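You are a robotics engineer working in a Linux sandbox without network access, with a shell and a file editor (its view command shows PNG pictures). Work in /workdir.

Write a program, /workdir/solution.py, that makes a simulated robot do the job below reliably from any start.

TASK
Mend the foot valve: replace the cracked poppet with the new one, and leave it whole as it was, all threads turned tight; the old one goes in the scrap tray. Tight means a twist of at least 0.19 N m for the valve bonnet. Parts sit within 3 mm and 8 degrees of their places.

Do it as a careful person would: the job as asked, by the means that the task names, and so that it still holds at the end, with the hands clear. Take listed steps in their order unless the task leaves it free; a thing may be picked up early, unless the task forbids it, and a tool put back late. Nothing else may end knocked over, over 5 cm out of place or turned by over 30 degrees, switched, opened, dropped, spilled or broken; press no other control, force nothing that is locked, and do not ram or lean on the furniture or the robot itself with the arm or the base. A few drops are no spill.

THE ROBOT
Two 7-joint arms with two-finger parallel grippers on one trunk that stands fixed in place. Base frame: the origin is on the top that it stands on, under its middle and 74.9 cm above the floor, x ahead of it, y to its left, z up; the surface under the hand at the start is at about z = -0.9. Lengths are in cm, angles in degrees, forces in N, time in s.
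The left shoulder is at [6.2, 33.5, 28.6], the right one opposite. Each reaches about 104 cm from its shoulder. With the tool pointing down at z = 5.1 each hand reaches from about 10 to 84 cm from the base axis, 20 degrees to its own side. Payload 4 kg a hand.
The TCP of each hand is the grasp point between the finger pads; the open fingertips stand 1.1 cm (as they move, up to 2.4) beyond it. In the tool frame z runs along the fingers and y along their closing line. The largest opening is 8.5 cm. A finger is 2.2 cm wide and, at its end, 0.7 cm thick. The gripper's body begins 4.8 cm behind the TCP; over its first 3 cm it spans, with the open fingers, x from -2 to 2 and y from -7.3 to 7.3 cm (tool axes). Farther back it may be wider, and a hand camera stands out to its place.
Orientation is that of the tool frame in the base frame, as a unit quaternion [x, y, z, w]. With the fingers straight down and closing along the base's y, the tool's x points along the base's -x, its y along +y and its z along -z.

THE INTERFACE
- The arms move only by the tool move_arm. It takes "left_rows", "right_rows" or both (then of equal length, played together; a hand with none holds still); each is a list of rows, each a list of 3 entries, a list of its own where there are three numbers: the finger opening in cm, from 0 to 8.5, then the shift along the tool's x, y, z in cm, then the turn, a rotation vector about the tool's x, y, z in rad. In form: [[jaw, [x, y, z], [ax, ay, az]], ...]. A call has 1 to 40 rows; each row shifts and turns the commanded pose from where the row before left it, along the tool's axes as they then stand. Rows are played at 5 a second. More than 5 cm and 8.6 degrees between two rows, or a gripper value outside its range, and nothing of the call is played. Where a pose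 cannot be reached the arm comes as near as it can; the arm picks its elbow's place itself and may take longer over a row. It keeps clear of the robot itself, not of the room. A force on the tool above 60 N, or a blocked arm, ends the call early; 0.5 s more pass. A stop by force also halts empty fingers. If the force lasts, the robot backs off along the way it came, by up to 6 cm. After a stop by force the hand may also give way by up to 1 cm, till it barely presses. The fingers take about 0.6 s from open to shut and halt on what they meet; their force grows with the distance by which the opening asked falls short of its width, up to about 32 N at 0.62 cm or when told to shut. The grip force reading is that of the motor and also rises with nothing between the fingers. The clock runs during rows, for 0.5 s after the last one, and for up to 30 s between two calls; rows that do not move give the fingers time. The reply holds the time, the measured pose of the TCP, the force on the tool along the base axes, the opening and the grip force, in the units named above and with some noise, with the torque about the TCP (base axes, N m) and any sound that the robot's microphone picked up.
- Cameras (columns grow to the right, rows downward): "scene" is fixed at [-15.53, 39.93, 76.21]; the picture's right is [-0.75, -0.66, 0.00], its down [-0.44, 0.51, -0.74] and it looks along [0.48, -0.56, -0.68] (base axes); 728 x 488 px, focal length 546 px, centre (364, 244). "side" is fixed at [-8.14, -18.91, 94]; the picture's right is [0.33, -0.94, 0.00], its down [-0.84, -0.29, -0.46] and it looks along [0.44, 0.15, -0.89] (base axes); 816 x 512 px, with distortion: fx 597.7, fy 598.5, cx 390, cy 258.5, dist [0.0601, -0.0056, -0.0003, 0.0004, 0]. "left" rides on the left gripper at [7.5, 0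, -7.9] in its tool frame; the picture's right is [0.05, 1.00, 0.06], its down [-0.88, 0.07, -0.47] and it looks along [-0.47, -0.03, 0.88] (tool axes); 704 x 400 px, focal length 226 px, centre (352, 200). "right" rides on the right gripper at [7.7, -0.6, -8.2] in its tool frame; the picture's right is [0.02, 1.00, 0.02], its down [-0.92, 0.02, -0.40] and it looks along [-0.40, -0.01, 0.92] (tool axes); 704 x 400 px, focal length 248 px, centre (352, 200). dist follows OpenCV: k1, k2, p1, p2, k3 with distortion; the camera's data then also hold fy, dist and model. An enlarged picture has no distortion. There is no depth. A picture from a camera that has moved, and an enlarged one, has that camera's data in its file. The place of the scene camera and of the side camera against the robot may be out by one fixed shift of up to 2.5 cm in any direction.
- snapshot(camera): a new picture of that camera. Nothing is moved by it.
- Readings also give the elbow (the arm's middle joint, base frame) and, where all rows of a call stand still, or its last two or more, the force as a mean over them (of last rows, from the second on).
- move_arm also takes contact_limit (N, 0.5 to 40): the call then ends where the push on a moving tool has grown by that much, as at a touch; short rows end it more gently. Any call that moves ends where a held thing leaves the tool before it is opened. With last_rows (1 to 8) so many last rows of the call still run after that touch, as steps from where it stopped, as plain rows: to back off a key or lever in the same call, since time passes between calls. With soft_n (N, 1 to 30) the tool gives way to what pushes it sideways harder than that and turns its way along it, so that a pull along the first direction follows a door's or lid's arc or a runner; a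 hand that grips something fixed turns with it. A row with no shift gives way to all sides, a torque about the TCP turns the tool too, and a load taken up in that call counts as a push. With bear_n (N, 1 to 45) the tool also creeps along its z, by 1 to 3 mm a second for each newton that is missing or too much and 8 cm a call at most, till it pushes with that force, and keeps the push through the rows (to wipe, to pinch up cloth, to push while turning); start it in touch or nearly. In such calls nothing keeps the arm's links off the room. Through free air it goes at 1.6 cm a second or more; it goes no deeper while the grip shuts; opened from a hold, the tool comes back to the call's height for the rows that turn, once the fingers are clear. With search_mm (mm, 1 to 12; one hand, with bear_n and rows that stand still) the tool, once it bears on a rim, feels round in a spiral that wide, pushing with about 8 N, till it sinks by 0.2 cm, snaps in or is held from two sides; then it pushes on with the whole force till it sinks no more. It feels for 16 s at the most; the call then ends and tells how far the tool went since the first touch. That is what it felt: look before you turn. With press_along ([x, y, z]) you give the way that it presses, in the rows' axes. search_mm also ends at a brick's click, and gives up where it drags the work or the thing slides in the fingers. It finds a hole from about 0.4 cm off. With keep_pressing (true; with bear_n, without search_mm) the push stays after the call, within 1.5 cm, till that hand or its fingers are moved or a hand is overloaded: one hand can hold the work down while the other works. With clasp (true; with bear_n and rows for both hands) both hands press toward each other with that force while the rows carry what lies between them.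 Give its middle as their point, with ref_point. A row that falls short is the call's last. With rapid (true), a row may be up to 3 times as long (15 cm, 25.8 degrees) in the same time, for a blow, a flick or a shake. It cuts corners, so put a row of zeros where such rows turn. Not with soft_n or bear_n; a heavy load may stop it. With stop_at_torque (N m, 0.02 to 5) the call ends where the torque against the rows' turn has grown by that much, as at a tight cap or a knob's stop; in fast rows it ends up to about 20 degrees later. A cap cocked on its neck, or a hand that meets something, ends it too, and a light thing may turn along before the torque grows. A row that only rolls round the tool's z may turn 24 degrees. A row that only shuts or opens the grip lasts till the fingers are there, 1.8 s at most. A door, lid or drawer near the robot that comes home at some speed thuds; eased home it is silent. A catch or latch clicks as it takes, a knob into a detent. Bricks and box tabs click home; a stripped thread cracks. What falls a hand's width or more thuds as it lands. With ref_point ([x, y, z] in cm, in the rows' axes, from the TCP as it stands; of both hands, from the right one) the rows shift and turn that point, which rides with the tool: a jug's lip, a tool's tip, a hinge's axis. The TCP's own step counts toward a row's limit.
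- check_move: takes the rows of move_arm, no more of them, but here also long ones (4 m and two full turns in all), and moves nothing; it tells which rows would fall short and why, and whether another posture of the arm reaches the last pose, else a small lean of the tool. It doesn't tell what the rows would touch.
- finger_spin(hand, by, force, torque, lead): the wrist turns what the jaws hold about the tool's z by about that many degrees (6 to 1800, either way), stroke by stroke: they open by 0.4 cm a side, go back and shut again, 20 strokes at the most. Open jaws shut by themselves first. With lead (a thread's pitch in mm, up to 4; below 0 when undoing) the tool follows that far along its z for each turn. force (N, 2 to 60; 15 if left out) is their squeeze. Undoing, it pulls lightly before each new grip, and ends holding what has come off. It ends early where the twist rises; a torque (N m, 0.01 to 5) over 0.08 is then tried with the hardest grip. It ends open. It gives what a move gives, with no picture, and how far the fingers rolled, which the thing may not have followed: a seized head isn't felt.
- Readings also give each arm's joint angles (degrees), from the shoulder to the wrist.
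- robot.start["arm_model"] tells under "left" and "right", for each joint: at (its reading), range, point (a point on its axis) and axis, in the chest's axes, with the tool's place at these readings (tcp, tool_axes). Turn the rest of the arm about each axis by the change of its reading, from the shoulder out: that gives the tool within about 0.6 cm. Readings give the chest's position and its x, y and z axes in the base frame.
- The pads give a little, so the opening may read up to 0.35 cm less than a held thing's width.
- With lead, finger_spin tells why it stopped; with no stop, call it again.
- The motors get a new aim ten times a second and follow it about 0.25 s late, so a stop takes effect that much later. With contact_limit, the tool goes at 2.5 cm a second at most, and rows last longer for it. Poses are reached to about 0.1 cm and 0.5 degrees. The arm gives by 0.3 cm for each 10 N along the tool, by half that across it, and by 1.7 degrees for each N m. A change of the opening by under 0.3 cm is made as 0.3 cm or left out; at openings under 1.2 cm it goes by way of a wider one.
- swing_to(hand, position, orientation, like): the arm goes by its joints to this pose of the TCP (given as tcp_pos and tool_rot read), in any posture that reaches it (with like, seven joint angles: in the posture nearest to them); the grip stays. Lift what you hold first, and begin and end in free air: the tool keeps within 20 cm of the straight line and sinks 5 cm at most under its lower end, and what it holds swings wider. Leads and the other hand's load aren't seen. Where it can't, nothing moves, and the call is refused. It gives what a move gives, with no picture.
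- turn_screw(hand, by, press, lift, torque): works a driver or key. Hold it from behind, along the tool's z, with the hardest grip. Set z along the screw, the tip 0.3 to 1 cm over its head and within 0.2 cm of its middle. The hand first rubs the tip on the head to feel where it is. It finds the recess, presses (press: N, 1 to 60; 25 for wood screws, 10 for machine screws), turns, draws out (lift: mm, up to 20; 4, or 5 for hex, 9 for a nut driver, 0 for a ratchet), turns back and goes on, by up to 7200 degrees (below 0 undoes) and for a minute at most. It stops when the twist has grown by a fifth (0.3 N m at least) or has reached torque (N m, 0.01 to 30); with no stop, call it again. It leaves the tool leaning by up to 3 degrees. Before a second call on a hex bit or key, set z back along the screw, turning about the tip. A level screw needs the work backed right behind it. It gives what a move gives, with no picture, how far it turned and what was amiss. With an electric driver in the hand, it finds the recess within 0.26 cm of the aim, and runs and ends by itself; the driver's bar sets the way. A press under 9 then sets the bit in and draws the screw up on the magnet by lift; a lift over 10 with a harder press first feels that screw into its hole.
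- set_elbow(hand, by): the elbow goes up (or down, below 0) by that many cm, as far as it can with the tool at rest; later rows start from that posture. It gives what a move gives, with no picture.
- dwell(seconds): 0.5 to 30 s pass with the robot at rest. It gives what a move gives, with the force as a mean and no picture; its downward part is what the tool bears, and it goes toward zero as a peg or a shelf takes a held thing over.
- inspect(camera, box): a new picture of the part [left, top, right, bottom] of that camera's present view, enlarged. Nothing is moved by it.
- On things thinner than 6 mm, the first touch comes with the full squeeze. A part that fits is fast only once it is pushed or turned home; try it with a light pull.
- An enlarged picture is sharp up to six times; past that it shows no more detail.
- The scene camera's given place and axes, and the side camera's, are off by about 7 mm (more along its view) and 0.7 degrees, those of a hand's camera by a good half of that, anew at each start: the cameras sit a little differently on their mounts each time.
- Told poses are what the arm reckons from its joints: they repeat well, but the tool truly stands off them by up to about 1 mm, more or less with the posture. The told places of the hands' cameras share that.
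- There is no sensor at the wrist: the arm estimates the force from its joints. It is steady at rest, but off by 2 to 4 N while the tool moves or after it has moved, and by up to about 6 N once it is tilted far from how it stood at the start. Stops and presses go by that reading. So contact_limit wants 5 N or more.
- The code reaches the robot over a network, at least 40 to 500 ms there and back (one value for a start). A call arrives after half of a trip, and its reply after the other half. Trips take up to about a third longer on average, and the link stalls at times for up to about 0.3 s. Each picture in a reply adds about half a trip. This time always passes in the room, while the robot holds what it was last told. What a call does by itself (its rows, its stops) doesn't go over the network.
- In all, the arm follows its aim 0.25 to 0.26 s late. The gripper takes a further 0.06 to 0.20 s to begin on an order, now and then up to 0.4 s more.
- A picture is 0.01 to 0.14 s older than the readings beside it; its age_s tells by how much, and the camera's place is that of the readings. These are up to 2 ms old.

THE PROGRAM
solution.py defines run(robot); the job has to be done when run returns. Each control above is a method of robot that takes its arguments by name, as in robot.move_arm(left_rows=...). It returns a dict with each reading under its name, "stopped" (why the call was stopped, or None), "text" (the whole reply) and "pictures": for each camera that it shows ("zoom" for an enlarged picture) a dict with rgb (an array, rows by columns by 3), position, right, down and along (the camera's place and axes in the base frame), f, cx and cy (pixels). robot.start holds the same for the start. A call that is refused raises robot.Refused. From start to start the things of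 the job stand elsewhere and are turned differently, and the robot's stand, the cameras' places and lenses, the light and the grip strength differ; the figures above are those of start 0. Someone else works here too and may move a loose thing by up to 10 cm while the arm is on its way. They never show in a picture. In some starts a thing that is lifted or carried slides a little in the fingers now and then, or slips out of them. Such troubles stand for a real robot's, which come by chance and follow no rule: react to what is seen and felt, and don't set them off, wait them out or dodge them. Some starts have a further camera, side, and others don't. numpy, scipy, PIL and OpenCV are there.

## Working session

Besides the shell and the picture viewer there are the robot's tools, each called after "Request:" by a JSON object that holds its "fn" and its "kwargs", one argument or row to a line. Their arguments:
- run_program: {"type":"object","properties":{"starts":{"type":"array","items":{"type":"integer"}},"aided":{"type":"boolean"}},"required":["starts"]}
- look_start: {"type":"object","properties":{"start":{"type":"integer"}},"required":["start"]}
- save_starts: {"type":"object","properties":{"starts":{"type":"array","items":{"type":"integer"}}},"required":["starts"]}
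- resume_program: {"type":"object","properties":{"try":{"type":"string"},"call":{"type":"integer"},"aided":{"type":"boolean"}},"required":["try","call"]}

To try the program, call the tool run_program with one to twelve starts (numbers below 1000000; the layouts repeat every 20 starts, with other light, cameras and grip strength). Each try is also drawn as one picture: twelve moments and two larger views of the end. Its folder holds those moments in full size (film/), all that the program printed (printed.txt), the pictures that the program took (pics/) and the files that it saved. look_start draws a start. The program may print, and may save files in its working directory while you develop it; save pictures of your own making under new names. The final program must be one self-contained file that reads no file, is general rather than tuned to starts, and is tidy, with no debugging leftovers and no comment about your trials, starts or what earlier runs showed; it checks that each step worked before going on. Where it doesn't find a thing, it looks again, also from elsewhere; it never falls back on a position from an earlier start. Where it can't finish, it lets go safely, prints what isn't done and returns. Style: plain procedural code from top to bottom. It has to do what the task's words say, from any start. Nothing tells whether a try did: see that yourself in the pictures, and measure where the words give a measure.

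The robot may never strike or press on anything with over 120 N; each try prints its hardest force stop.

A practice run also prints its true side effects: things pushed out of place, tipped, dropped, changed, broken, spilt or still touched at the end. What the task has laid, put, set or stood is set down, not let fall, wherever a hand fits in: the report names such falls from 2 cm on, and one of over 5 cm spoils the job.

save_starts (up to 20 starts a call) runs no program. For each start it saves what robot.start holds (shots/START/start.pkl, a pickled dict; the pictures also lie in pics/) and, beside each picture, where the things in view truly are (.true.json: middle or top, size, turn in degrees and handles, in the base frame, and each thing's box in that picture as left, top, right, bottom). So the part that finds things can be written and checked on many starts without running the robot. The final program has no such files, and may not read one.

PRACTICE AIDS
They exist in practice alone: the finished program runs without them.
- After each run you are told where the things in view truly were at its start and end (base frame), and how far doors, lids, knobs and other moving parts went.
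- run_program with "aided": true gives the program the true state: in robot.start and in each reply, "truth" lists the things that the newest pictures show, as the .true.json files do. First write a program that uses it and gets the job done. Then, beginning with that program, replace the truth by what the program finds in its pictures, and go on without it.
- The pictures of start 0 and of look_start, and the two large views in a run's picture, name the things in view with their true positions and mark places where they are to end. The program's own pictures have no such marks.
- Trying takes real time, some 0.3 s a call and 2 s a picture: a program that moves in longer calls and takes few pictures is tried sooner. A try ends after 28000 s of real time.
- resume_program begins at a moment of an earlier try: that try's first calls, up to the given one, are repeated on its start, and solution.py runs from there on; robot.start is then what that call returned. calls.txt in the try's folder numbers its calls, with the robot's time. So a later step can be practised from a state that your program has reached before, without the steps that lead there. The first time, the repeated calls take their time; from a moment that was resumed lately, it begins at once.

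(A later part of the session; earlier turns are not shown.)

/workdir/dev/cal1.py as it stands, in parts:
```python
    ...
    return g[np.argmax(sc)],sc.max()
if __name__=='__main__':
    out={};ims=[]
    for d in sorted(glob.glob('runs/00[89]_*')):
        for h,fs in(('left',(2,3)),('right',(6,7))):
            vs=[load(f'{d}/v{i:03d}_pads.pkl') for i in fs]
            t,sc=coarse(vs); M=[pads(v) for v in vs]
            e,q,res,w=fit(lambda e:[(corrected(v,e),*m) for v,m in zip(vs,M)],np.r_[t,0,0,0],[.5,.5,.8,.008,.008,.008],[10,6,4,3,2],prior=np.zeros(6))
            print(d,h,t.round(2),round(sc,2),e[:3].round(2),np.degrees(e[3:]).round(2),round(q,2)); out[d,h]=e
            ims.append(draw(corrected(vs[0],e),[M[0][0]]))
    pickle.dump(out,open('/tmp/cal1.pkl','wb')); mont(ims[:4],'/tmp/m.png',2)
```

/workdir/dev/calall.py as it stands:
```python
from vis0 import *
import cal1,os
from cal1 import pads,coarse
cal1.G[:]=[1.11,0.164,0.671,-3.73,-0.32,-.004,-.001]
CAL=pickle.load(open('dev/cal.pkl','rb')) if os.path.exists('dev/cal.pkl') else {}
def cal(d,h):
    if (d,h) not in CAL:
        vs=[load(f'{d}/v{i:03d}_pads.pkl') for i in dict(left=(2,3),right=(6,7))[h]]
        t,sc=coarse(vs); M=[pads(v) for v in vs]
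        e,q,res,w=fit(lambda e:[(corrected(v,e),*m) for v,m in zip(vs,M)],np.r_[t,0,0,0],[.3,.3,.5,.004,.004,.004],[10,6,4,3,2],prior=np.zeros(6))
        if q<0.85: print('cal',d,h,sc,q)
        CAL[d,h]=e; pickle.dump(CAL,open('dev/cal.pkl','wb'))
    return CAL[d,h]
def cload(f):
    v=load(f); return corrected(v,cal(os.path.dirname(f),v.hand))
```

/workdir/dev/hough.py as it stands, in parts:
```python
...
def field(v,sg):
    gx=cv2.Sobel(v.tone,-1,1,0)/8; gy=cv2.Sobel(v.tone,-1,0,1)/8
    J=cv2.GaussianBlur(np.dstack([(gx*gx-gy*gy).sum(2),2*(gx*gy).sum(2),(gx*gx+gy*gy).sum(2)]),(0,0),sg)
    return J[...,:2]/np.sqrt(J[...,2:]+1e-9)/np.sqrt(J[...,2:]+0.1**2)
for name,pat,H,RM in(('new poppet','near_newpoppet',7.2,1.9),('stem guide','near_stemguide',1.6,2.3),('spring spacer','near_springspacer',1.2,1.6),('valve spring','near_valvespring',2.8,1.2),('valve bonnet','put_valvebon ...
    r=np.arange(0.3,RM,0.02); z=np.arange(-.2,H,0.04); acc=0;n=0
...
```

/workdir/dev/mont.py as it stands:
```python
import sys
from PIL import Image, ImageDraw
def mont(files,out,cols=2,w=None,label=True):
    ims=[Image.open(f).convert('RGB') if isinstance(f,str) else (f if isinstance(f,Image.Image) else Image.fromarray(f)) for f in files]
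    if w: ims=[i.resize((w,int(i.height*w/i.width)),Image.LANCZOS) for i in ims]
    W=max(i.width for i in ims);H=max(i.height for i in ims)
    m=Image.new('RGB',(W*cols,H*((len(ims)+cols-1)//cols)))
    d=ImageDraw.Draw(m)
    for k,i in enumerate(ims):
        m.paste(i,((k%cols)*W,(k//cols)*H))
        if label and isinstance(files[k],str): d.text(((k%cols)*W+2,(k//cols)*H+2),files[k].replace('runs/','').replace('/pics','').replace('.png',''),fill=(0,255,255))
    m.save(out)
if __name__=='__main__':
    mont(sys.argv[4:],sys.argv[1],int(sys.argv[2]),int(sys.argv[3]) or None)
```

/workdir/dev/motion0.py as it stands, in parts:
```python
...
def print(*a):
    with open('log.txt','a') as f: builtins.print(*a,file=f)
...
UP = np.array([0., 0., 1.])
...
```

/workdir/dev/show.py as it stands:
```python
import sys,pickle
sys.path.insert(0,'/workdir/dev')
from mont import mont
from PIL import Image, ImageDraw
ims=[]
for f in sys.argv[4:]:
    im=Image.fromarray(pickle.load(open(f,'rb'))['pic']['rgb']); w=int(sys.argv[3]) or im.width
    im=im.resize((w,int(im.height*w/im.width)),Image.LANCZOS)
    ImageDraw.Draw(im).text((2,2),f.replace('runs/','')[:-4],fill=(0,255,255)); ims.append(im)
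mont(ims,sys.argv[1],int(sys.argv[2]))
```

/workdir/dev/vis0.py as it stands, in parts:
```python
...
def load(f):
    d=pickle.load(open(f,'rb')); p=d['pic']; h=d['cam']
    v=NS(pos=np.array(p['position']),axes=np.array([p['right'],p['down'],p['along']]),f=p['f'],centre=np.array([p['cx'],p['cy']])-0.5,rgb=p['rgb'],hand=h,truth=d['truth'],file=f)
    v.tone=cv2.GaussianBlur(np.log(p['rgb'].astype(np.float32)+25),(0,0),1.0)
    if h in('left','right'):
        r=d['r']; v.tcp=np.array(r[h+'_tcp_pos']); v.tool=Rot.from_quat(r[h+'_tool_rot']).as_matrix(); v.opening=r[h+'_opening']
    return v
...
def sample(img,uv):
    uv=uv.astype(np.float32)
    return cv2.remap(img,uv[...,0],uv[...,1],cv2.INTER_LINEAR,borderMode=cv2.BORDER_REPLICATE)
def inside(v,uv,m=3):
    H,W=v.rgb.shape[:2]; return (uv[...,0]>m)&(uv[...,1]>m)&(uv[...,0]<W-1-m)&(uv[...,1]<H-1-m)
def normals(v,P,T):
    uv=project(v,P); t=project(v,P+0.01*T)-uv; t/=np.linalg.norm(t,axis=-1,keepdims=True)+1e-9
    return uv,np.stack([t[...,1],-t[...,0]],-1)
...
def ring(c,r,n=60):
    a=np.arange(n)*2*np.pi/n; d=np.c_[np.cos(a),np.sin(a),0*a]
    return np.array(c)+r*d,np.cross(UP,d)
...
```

```bash
cd /workdir && grep -n -B8 -A14 "held thing left" runs/012_start12/log.txt | cut -c1-250; grep -h TWIST runs/012*/log.txt | paste - - - ; for s in 20 21 27; do grep -h "^spin" runs/012_start$s/log.txt | sed 's/ F.*j \[[^]]*\]//' ; done
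```

```text
110-fix l err [ 0.08 -0.05  0.03] [0.2 0.1 0. ] t 195.6 p [24.78, -7.85, 9.02] F [1.1, 2.5, -1.7] M [-0.46, 0.26, 0.02] o 3.17 g 0.1 j [38, 42, -41, 102, 36, 49, -97] []
111-jaws 0.0 t 196.8 p [24.7, -7.95, 9.04] F [2.1, 1.1, -1.9] M [-0.26, 0.43, -0.05] o 2.05 g 32.2 j [38, 42, -41, 102, 36, 50, -97] []
112-   INHAND valve spring grip [-0.   -0.04  1.94] 0
113-go l err [ 0.    0.1  -0.07] [ 0.  -0.  -0.1] t 199.0 p [24.7, -7.85, 11.97] F [1.6, 0.9, -2.1] M [-0.26, 0.36, -0.11] o 2.05 g 33.3 j [37, 39, -44, 100, 34, 54, -95] []
114-go l err [-0.01 -0.02  0.04] [-0.   0.   0.1] t 200.1 p [24.69, -7.97, 14.34] F [-0.4, -0.1, -1.1] M [0.12, 0.08, 0.03] o 2.05 g 33.0 j [36, 38, -45, 98, 31, 57, -93] []
115-go l err [ 0.1  -0.11 -0.04] [-0.2  0.3 -0.5] t 202.1 p [16.1, -17.11, 14.26] F [0.9, -0.7, -0.7] M [-0.02, 0.31, 0.1] o 2.05 g 33.4 j [54, 43, -43, 86, 32, 62, -104] []
116-   T valve spring [16.0, -17.0, 12.3] yaw -88.0 tilt 0 [11.1, 13.6]
117-   INHAND valve spring held [-0.11 -0.12  1.96] 0
118:go l err [-0.07  0.02  5.33] [0.  0.1 0.1] t 203.9 p [15.93, -16.98, 8.92] F [1.6, -0.1, 0.8] M [-0.02, 0.27, 0.04] o 0.0 g 26.3 j [55, 48, -41, 89, 36, 56, -107] ['heard: thud', 'stopped in row 5 (left hand): the held thing left the tool; the co
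119-fix l err [0.01 0.02 0.03] [0.  0.1 0.1] t 205.1 p [16.01, -16.98, 3.62] F [0.6, -0.7, -2.4] M [0.06, 0.24, -0.11] o 0.0 g 26.7 j [57, 52, -37, 91, 39, 49, -109] []
120-in l err [-0.02  0.   -0.06] [-0.1  0.1  0.1] t 206.4 p [15.98, -17.0, 2.83] F [1.5, 1.2, -1.1] M [-0.19, 0.26, 0.08] o 0.0 g 26.8 j [57, 52, -36, 92, 39, 48, -110] []
121-touch l err [ 0.01 -0.04  0.1 ] [ 0.2  0.  -0.2] t 208.7 p [16.01, -17.04, 2.19] F [1.2, -0.2, 0.0] M [-0.02, 0.21, -0.05] o 0.0 g 26.6 j [57, 53, -36, 91, 39, 48, -110] []
122-jaws 3.6 t 210.0 p [16.01, -17.05, 2.18] F [1.3, -0.3, 0.0] M [-0.03, 0.21, -0.05] o 3.6 g 0.1 j [57, 53, -36, 91, 39, 48, -110] []
123-go l err [ 0.01 -0.02 -0.05] [ 0.1  0.  -0.3] t 211.8 p [16.01, -17.02, 6.13] F [0.3, -0.9, -1.3] M [0.04, 0.09, -0.06] o 3.6 g 0.0 j [55, 50, -39, 90, 37, 53, -108] []
124-go l err [0.01 0.06 0.05] [-0.2 -0.   0.3] t 213.3 p [16.01, -16.94, 14.35] F [-1.6, -0.5, -0.2] M [-0.02, -0.2, 0.09] o 3.6 g 0.0 j [53, 43, -44, 86, 32, 62, -104] []
125-   T valve spring [27.7, -18.9, 0.5] yaw 154.0 tilt 90 [-0.7, 1.8]
126-go l err [ 0.    0.01 -0.07] [ 0.1 -0.  -0. ] t 214.5 p [16.01, -16.93, 14.28] F [-1.6, -0.5, -0.1] M [-0.01, -0.19, 0.1] o 3.6 g 0.1 j [53, 43, -44, 86, 32, 62, -104] []
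127-go l err [0.05 0.01 0.1 ] [-0.1 -0.3 -0.1] t 216.0 p [24.75, -7.79, 14.4] F [1.9, -1.0, -0.6] M [0.21, 0.26, 0.07] o 3.89 g 0.0 j [35, 38, -46, 98, 32, 57, -94] []
128-   T spring spacer [24.7, -7.8, 5.5] yaw -89.0 tilt 0 [5.0, 5.9]
129-go l err [-0.04 -0.02 -0.09] [ 0.1  0.3 -0.1] t 217.6 p [24.66, -7.82, 10.48] F [0.6, 0.3, -1.4] M [-0.05, 0.23, -0.01] o 3.89 g 0.1 j [38, 40, -43, 101, 35, 51, -97] []
130-   T spring spacer [24.7, -7.8, 5.5] yaw -89.0 tilt 0 [5.0, 5.9]
131-go l err [ 0.03 -0.03 -0.06] [ 0.1 -0.3  0.3] t 219.9 p [24.73, -7.83, 7.51] F [-0.1, -0.7, -0.1] M [0.13, 0.0, -0.03] o 3.89 g 0.2 j [38, 43, -41, 102, 37, 48, -97] []
132-fix l err [ 0.01 -0.03  0.04] [-0.3  0.  -0.1] t 220.8 p [24.71, -7.83, 7.61] F [-0.6, 1.6, 0.2] M [-0.16, -0.07, -0.05] o 3.89 g 0.1 j [39, 43, -40, 103, 37, 47, -98] []
TWIST 0.43 0.09 2.95 32.2	TWIST 0.02 -0.01 3.02 32.8	TWIST -0.21 -0.03 2.92 33.1
TWIST -0.12 -0.01 2.75 23.6	TWIST 0.27 -0.03 2.79 23.6	TWIST 0.23 -0.05 2.93 23.6
TWIST 0.13 0.14 3.08 25.6	TWIST 0.29 0.07 2.92 25.6	TWIST 0.56 0.15 3.04 26.0
TWIST 0.54 0.1 2.87 26.6	TWIST 0.26 0.01 2.99 26.6	TWIST 0.12 0.06 3.04 26.9
TWIST 0.14 -0.13 3.12 24.7	TWIST -0.06 -0.14 3.12 24.9	TWIST -0.34 -0.16 2.96 25.0
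TWIST 0.63 0.0 2.93 37.2	TWIST 0.41 0.02 3.08 36.9	TWIST 0.29 0.07 3.08 37.2
TWIST 0.77 0.14 3.04 41.9	TWIST 0.46 0.2 3.12 41.6	TWIST 0.19 0.22 3.04 41.6
TWIST 0.23 0.07 2.8 42.2	TWIST 0.61 0.05 2.95 42.0	TWIST 0.26 -0.05 3.04 41.8
TWIST 0.43 -0.01 3.04 30.5	TWIST 0.13 0.01 3.07 30.8	TWIST -0.02 0.05 3.01 31.0
TWIST 0.07 0.04 2.76 35.6	TWIST 0.58 0.02 2.88 35.4	TWIST 0.38 0.11 2.95 35.8
spin t 406.8 p [23.55, -7.67, 13.58] ['fingers rolled: 135.0', 'strokes: 2']
spin t 420.7 p [23.56, -7.68, 13.15] ['fingers rolled: 135.0', 'strokes: 2']
spin t 434.6 p [23.53, -7.62, 13.15] ['fingers rolled: 135.0', 'strokes: 2']
spin t 448.4 p [23.55, -7.64, 13.02] ['fingers rolled: 135.0', 'strokes: 2']
spin t 462.3 p [23.52, -7.62, 13.16] ['fingers rolled: 135.0', 'strokes: 2']
spin t 476.2 p [23.59, -7.74, 13.11] ['fingers rolled: 135.0', 'strokes: 2']
spin t 490.1 p [23.52, -7.65, 13.05] ['fingers rolled: 135.0', 'strokes: 2']
spin t 509.5 p [23.52, -7.66, 13.21] ['fingers rolled: 41.0', 'strokes: 2', 'stopped: the twist at the wrist rose to the torque asked for']
spin t 442.5 p [25.31, 2.31, 14.54] ['fingers rolled: 135.0', 'strokes: 2']
spin t 456.8 p [25.37, 2.3, 13.94] ['fingers rolled: 135.0', 'strokes: 2']
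spin t 471.0 p [25.3, 2.32, 14.06] ['fingers rolled: 135.0', 'strokes: 2']
spin t 485.2 p [25.3, 2.32, 13.97] ['fingers rolled: 135.0', 'strokes: 2']
spin t 499.5 p [25.32, 2.28, 13.9] ['fingers rolled: 135.0', 'strokes: 2']
spin t 513.7 p [25.28, 2.32, 13.96] ['fingers rolled: 135.0', 'strokes: 2']
spin t 527.9 p [25.3, 2.35, 13.9] ['fingers rolled: 135.0', 'strokes: 2']
spin t 546.9 p [25.34, 2.36, 14.04] ['fingers rolled: 21.0', 'strokes: 2', 'stopped: the twist at the wrist rose to the torque asked for']
spin t 415.6 p [20.94, 2.54, 14.0] ['fingers rolled: 135.0', 'strokes: 2']
spin t 429.5 p [20.97, 2.54, 13.6] ['fingers rolled: 135.0', 'strokes: 2']
spin t 443.4 p [20.95, 2.58, 13.51] ['fingers rolled: 135.0', 'strokes: 2']
spin t 457.3 p [20.99, 2.5, 13.63] ['fingers rolled: 135.0', 'strokes: 2']
spin t 471.2 p [20.99, 2.52, 13.56] ['fingers rolled: 135.0', 'strokes: 2']
spin t 485.1 p [20.96, 2.5, 13.5] ['fingers rolled: 135.0', 'strokes: 2']
spin t 499.1 p [21.0, 2.49, 13.57] ['fingers rolled: 135.0', 'strokes: 2']
spin t 522.3 p [21.0, 2.56, 13.61] ['fingers rolled: 111.0', 'strokes: 3', 'stopped: the twist at the wrist rose to the torque asked for']
```

```bash
cd /workdir && R=runs/012_start12; ls $R | grep -i -E "valvespring|parked|moved|snap" | tr '\n' ' '; python dev/show.py /tmp/m.png 3 560 $R/*held_valvespring* $R/*put_valvespring* $R/*parked* $(ls $R/*hover_valvespring* $R/*near_valvespring* | tail -4)
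```

```text
v022_hover_valvespring.pkl v023_near_valvespring.pkl v024_held_valvespring.pkl v025_put_valvespring.pkl v035_parked.pkl v036_parked.pkl v047_hover_valvespring.pkl v048_hover_valvespring.pkl v049_near_valvespring.pkl v050_held_valvespring.pkl v051_over_valvespring.pkl v052_put_valvespring.pkl 
```

View /tmp/m.png

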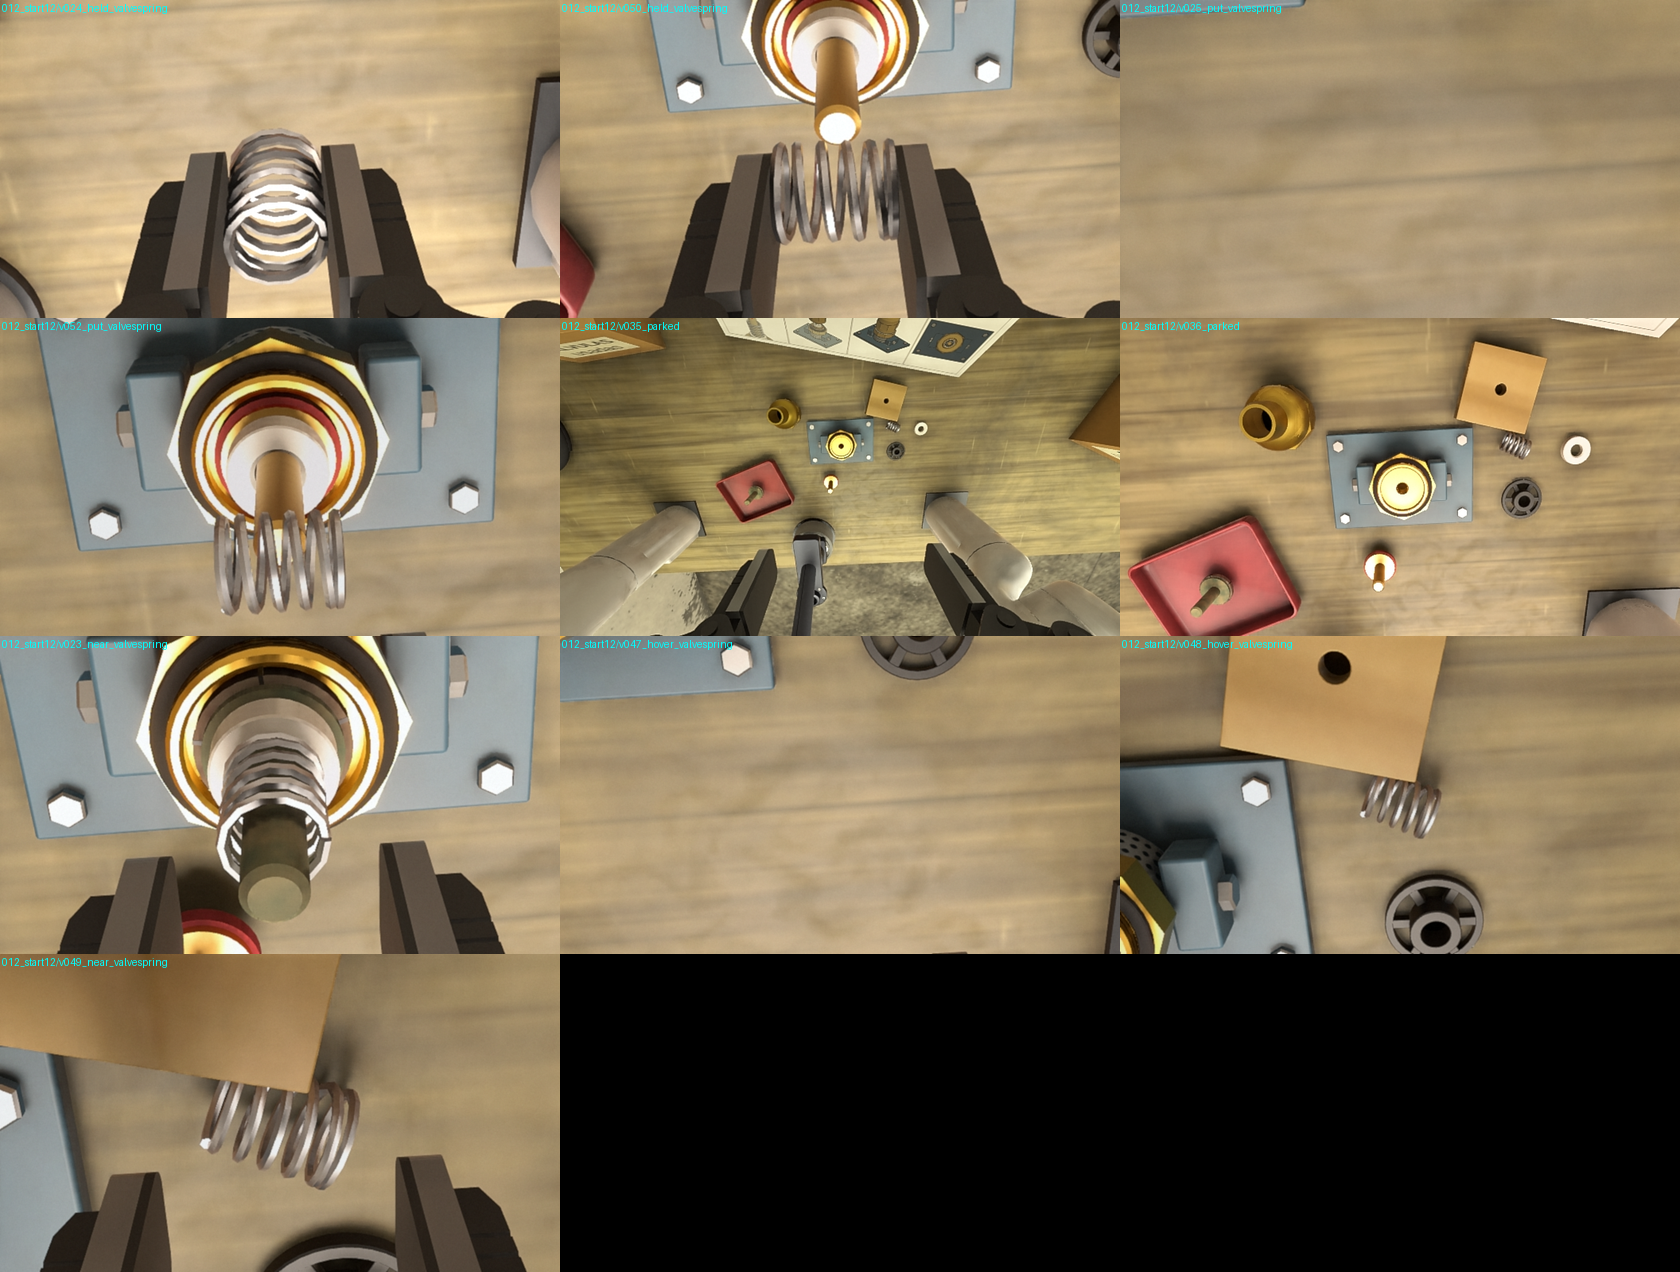

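```bash
cd /workdir
python - <<'EOF'
import re
s=open('dev/hough.py').read()
a=s.index("for name,pat")
s=s[:a]+'''
if __name__=='__main__':
  for name,pat,H,RM in(('valve bonnet','put_valvebonnet',10,3),('valve bonnet','seat',6,3.2)):
    r=np.arange(0.3,RM,0.02); z=np.arange(-.2,H,0.05); acc=0;n=0
    for f in sorted(glob.glob(f'runs/009*/v*_{pat}.pkl')+glob.glob(f'runs/012*/v*_{pat}.pkl')):
        v=cload(f); t=tr(v,name); b=tr(load(os.path.dirname(f)+'/v012_neck.pkl'),'valve bonnet'); s=b['size'][2]/9.7
        if pat=='seat': t=dict(b,foot_top_z=[b['foot_top_z'][0]-4.7*s])
        if not t or 'start9' in f: continue
        C=np.r_[t['centre'][:2],t['foot_top_z'][0]]
        D,T=ring([0,0,0],1,48); P=C+s*(r[None,:,None,None]*D+z[:,None,None,None]*UP); P=P.reshape(-1,48,3)
        uv,nn=normals(v,P,T); F=sample(field(v,0.7),uv)
        acc=acc+((F[...,0]*(nn[...,0]**2-nn[...,1]**2)+F[...,1]*2*nn[...,0]*nn[...,1])*inside(v,uv)).mean(1).reshape(len(z),len(r)); n+=1
    acc/=n; pk=np.argwhere((acc==maximum_filter(acc,5)))
    print(pat,n,[(round(float(r[j]),2),round(float(z[i]),2),round(float(acc[i,j]),2)) for i,j in sorted(pk,key=lambda p:-acc[p[0],p[1]])[:14]])
'''
open('dev/hough.py','w').write(s)
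EOF
time PYTHONPATH=dev python dev/hough.py
python dev/show.py /tmp/m.png 3 560 runs/012_start2[0134]/v015_scene.pkl runs/012_start1[89]/v015_scene.pkl
```

```text
Traceback (most recent call last):
  File "/workdir/dev/hough.py", line 1, in <module>
    from calall import *
  File "/workdir/dev/calall.py", line 1, in <module>
    from vis0 import *
  File "/workdir/dev/vis0.py", line 1, in <module>
    import numpy as np, cv2, pickle, glob, sys
ModuleNotFoundError: No module named 'cv2'

real	0m0.141s
user	0m0.208s
sys	0m0.020s
```

View /tmp/m.png

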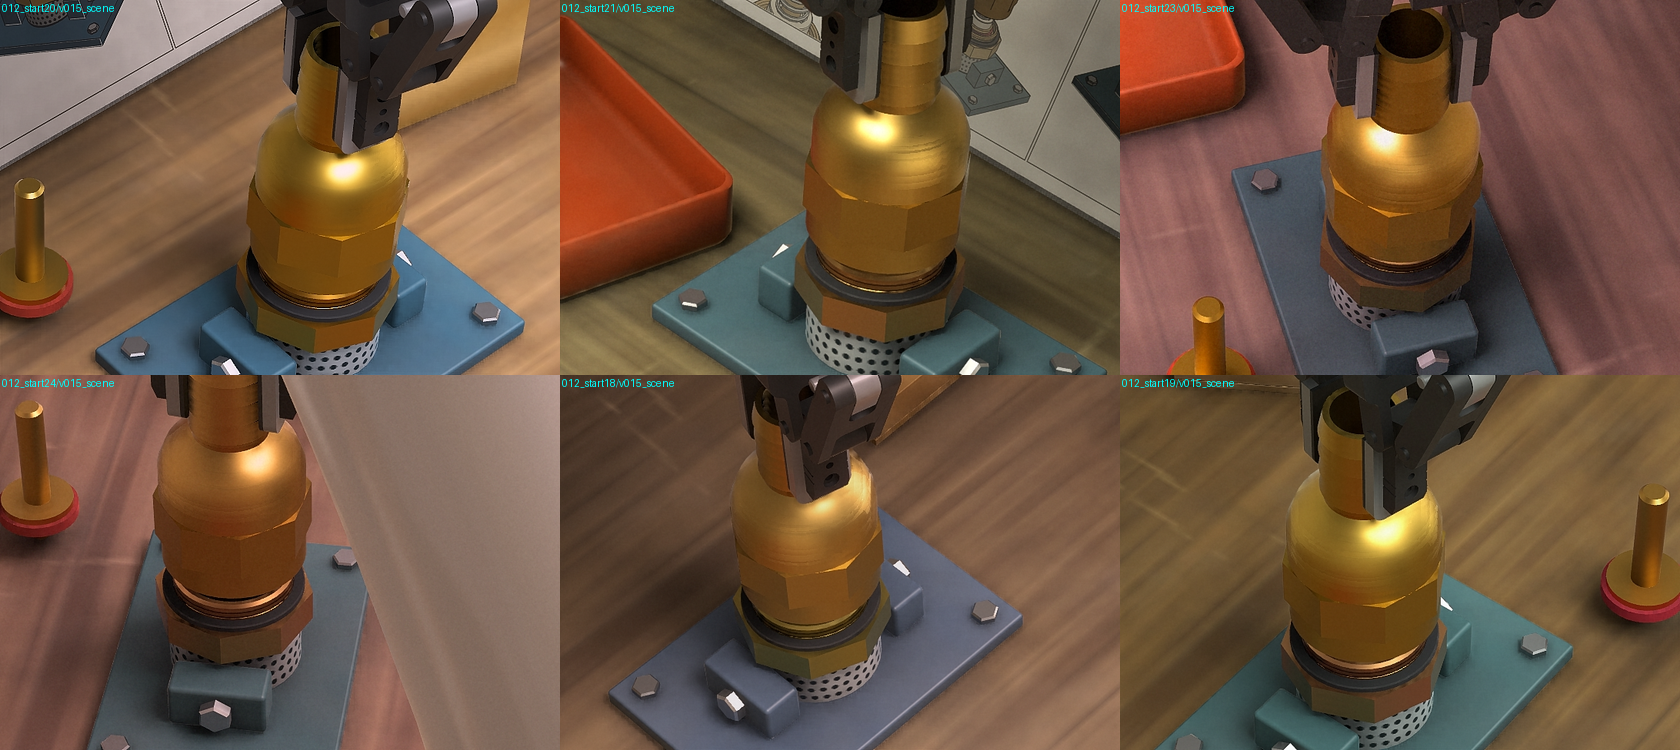

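```bash
cd /workdir && time python dev/hough.py; python - <<'EOF'
import json,glob,numpy as np
for s in range(20):
    T={}
    for f in glob.glob(f'shots/{s}/**/*.true.json',recursive=True):
        d=json.load(open(f)); d=d if isinstance(d,list) else d.get('things',d)
        for x in d:
            if 'centre' in x: T[x['name']]=x
    if 'valve bonnet' in T:
        b=T['valve bonnet']; z0=min(x['foot_top_z'][0] for n,x in T.items() if n in('leaflet','scrap tray','poppet block'))
        print(s,b['size'],round((b['foot_top_z'][1]-z0)/b['size'][2],3),z0,[(T[n]['size']) for n in('new poppet','scrap tray','poppet block') if n in T])
EOF
```

```text
cal runs/012_start21 right 0.9462392887911097 0.8236259
put_valvebonnet 18 [(1.12, 9.65, 0.78), (1.4, 9.7, 0.63), (1.28, 9.35, 0.57), (1.22, 9.95, 0.5), (1.54, 8.85, 0.35), (2.78, 4.15, 0.34), (1.56, 6.35, 0.2), (2.06, 7.9, 0.19), (1.9, 8.2, 0.18), (2.94, 2.15, 0.18), (2.8, 0.7, 0.18), (2.86, 0.55, 0.18), (2.96, 2.35, 0.18), (2.94, 1.65, 0.18)]
cal runs/012_start18 right 0.9210661195558729 0.77665645
cal runs/012_start20 right 0.976156087690755 0.83396035
seat 19 [(2.02, 5.35, 0.82), (2.24, 5.4, 0.8), (2.78, 4.55, 0.8), (2.32, 5.2, 0.8), (0.58, 4.75, 0.77), (2.1, 5.65, 0.73), (1.96, 4.6, 0.71), (2.04, 4.4, 0.71), (2.12, 5.05, 0.66), (2.56, 3.45, 0.58), (2.24, 4.0, 0.57), (2.94, 2.8, 0.45), (2.86, 2.95, 0.45), (1.12, 5.95, 0.3)]
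0 [5.6, 5.6, 9.7] 1.485 -0.9 [[3.4, 3.4, 6.9], [6.7, 6.7, 2.1]]
1 [5.8, 5.8, 10.1] 1.475 -0.4 [[3.6, 3.6, 7.1], [15.5, 10.9, 3.0], [6.9, 6.9, 2.2]]
2 [5.7, 5.7, 9.9] 1.475 -0.3 [[3.5, 3.5, 7.0], [14.4, 10.6, 3.0], [6.8, 6.8, 2.1]]
3 [5.7, 5.7, 9.9] 1.485 -0.1 [[3.5, 3.5, 7.0], [14.6, 11.2, 3.1], [6.8, 6.8, 2.1]]
4 [5.6, 5.6, 9.7] 1.474 -0.9 [[3.4, 3.4, 6.8], [14.9, 11.8, 3.0], [6.6, 6.6, 2.1]]
5 [5.8, 5.8, 10.0] 1.48 -0.5 [[3.5, 3.5, 7.1], [6.9, 6.9, 2.2]]
6 [5.5, 5.5, 9.6] 1.469 -0.6 [[3.4, 3.4, 6.8], [15.1, 11.1, 3.1], [6.6, 6.6, 2.1]]
7 [5.7, 5.7, 9.9] 1.485 -0.7 [[3.5, 3.5, 7.0], [14.9, 10.2, 3.2], [6.8, 6.8, 2.1]]
8 [5.5, 5.5, 9.4] 1.479 -0.8 [[3.3, 3.3, 6.7], [14.8, 11.2, 2.8], [6.5, 6.5, 2.0]]
9 [5.7, 5.7, 9.9] 1.475 -0.6 [[3.5, 3.5, 7.0], [14.6, 10.6, 3.0], [6.8, 6.8, 2.1]]
11 [5.9, 5.9, 10.1] 1.485 -0.9 [[3.6, 3.6, 7.2], [15.9, 10.7, 2.9], [7.0, 7.0, 2.2]]
12 [5.6, 5.6, 9.7] 1.485 -0.5 [[3.4, 3.4, 6.8], [6.6, 6.6, 2.1]]
13 [5.7, 5.7, 9.9] 1.485 -0.1 [[3.5, 3.5, 7.0], [15.8, 10.9, 2.9], [6.8, 6.8, 2.1]]
14 [5.7, 5.7, 9.9] 1.485 -0.8 [[3.5, 3.5, 7.0], [6.8, 6.8, 2.1]]
15 [5.7, 5.7, 9.9] 1.485 -0.8 [[3.5, 3.5, 7.0], [15.0, 10.4, 2.9], [6.8, 6.8, 2.1]]
18 [5.4, 5.4, 9.4] 1.479 -0.6 [[3.3, 3.3, 6.6], [6.5, 6.5, 2.0]]
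19 [5.8, 5.8, 10.1] 1.475 -0.9 [[3.6, 3.6, 7.1], [14.2, 10.4, 3.1], [6.9, 6.9, 2.2]]
real	0m19.916s
user	0m19.866s
sys	0m0.757s
```

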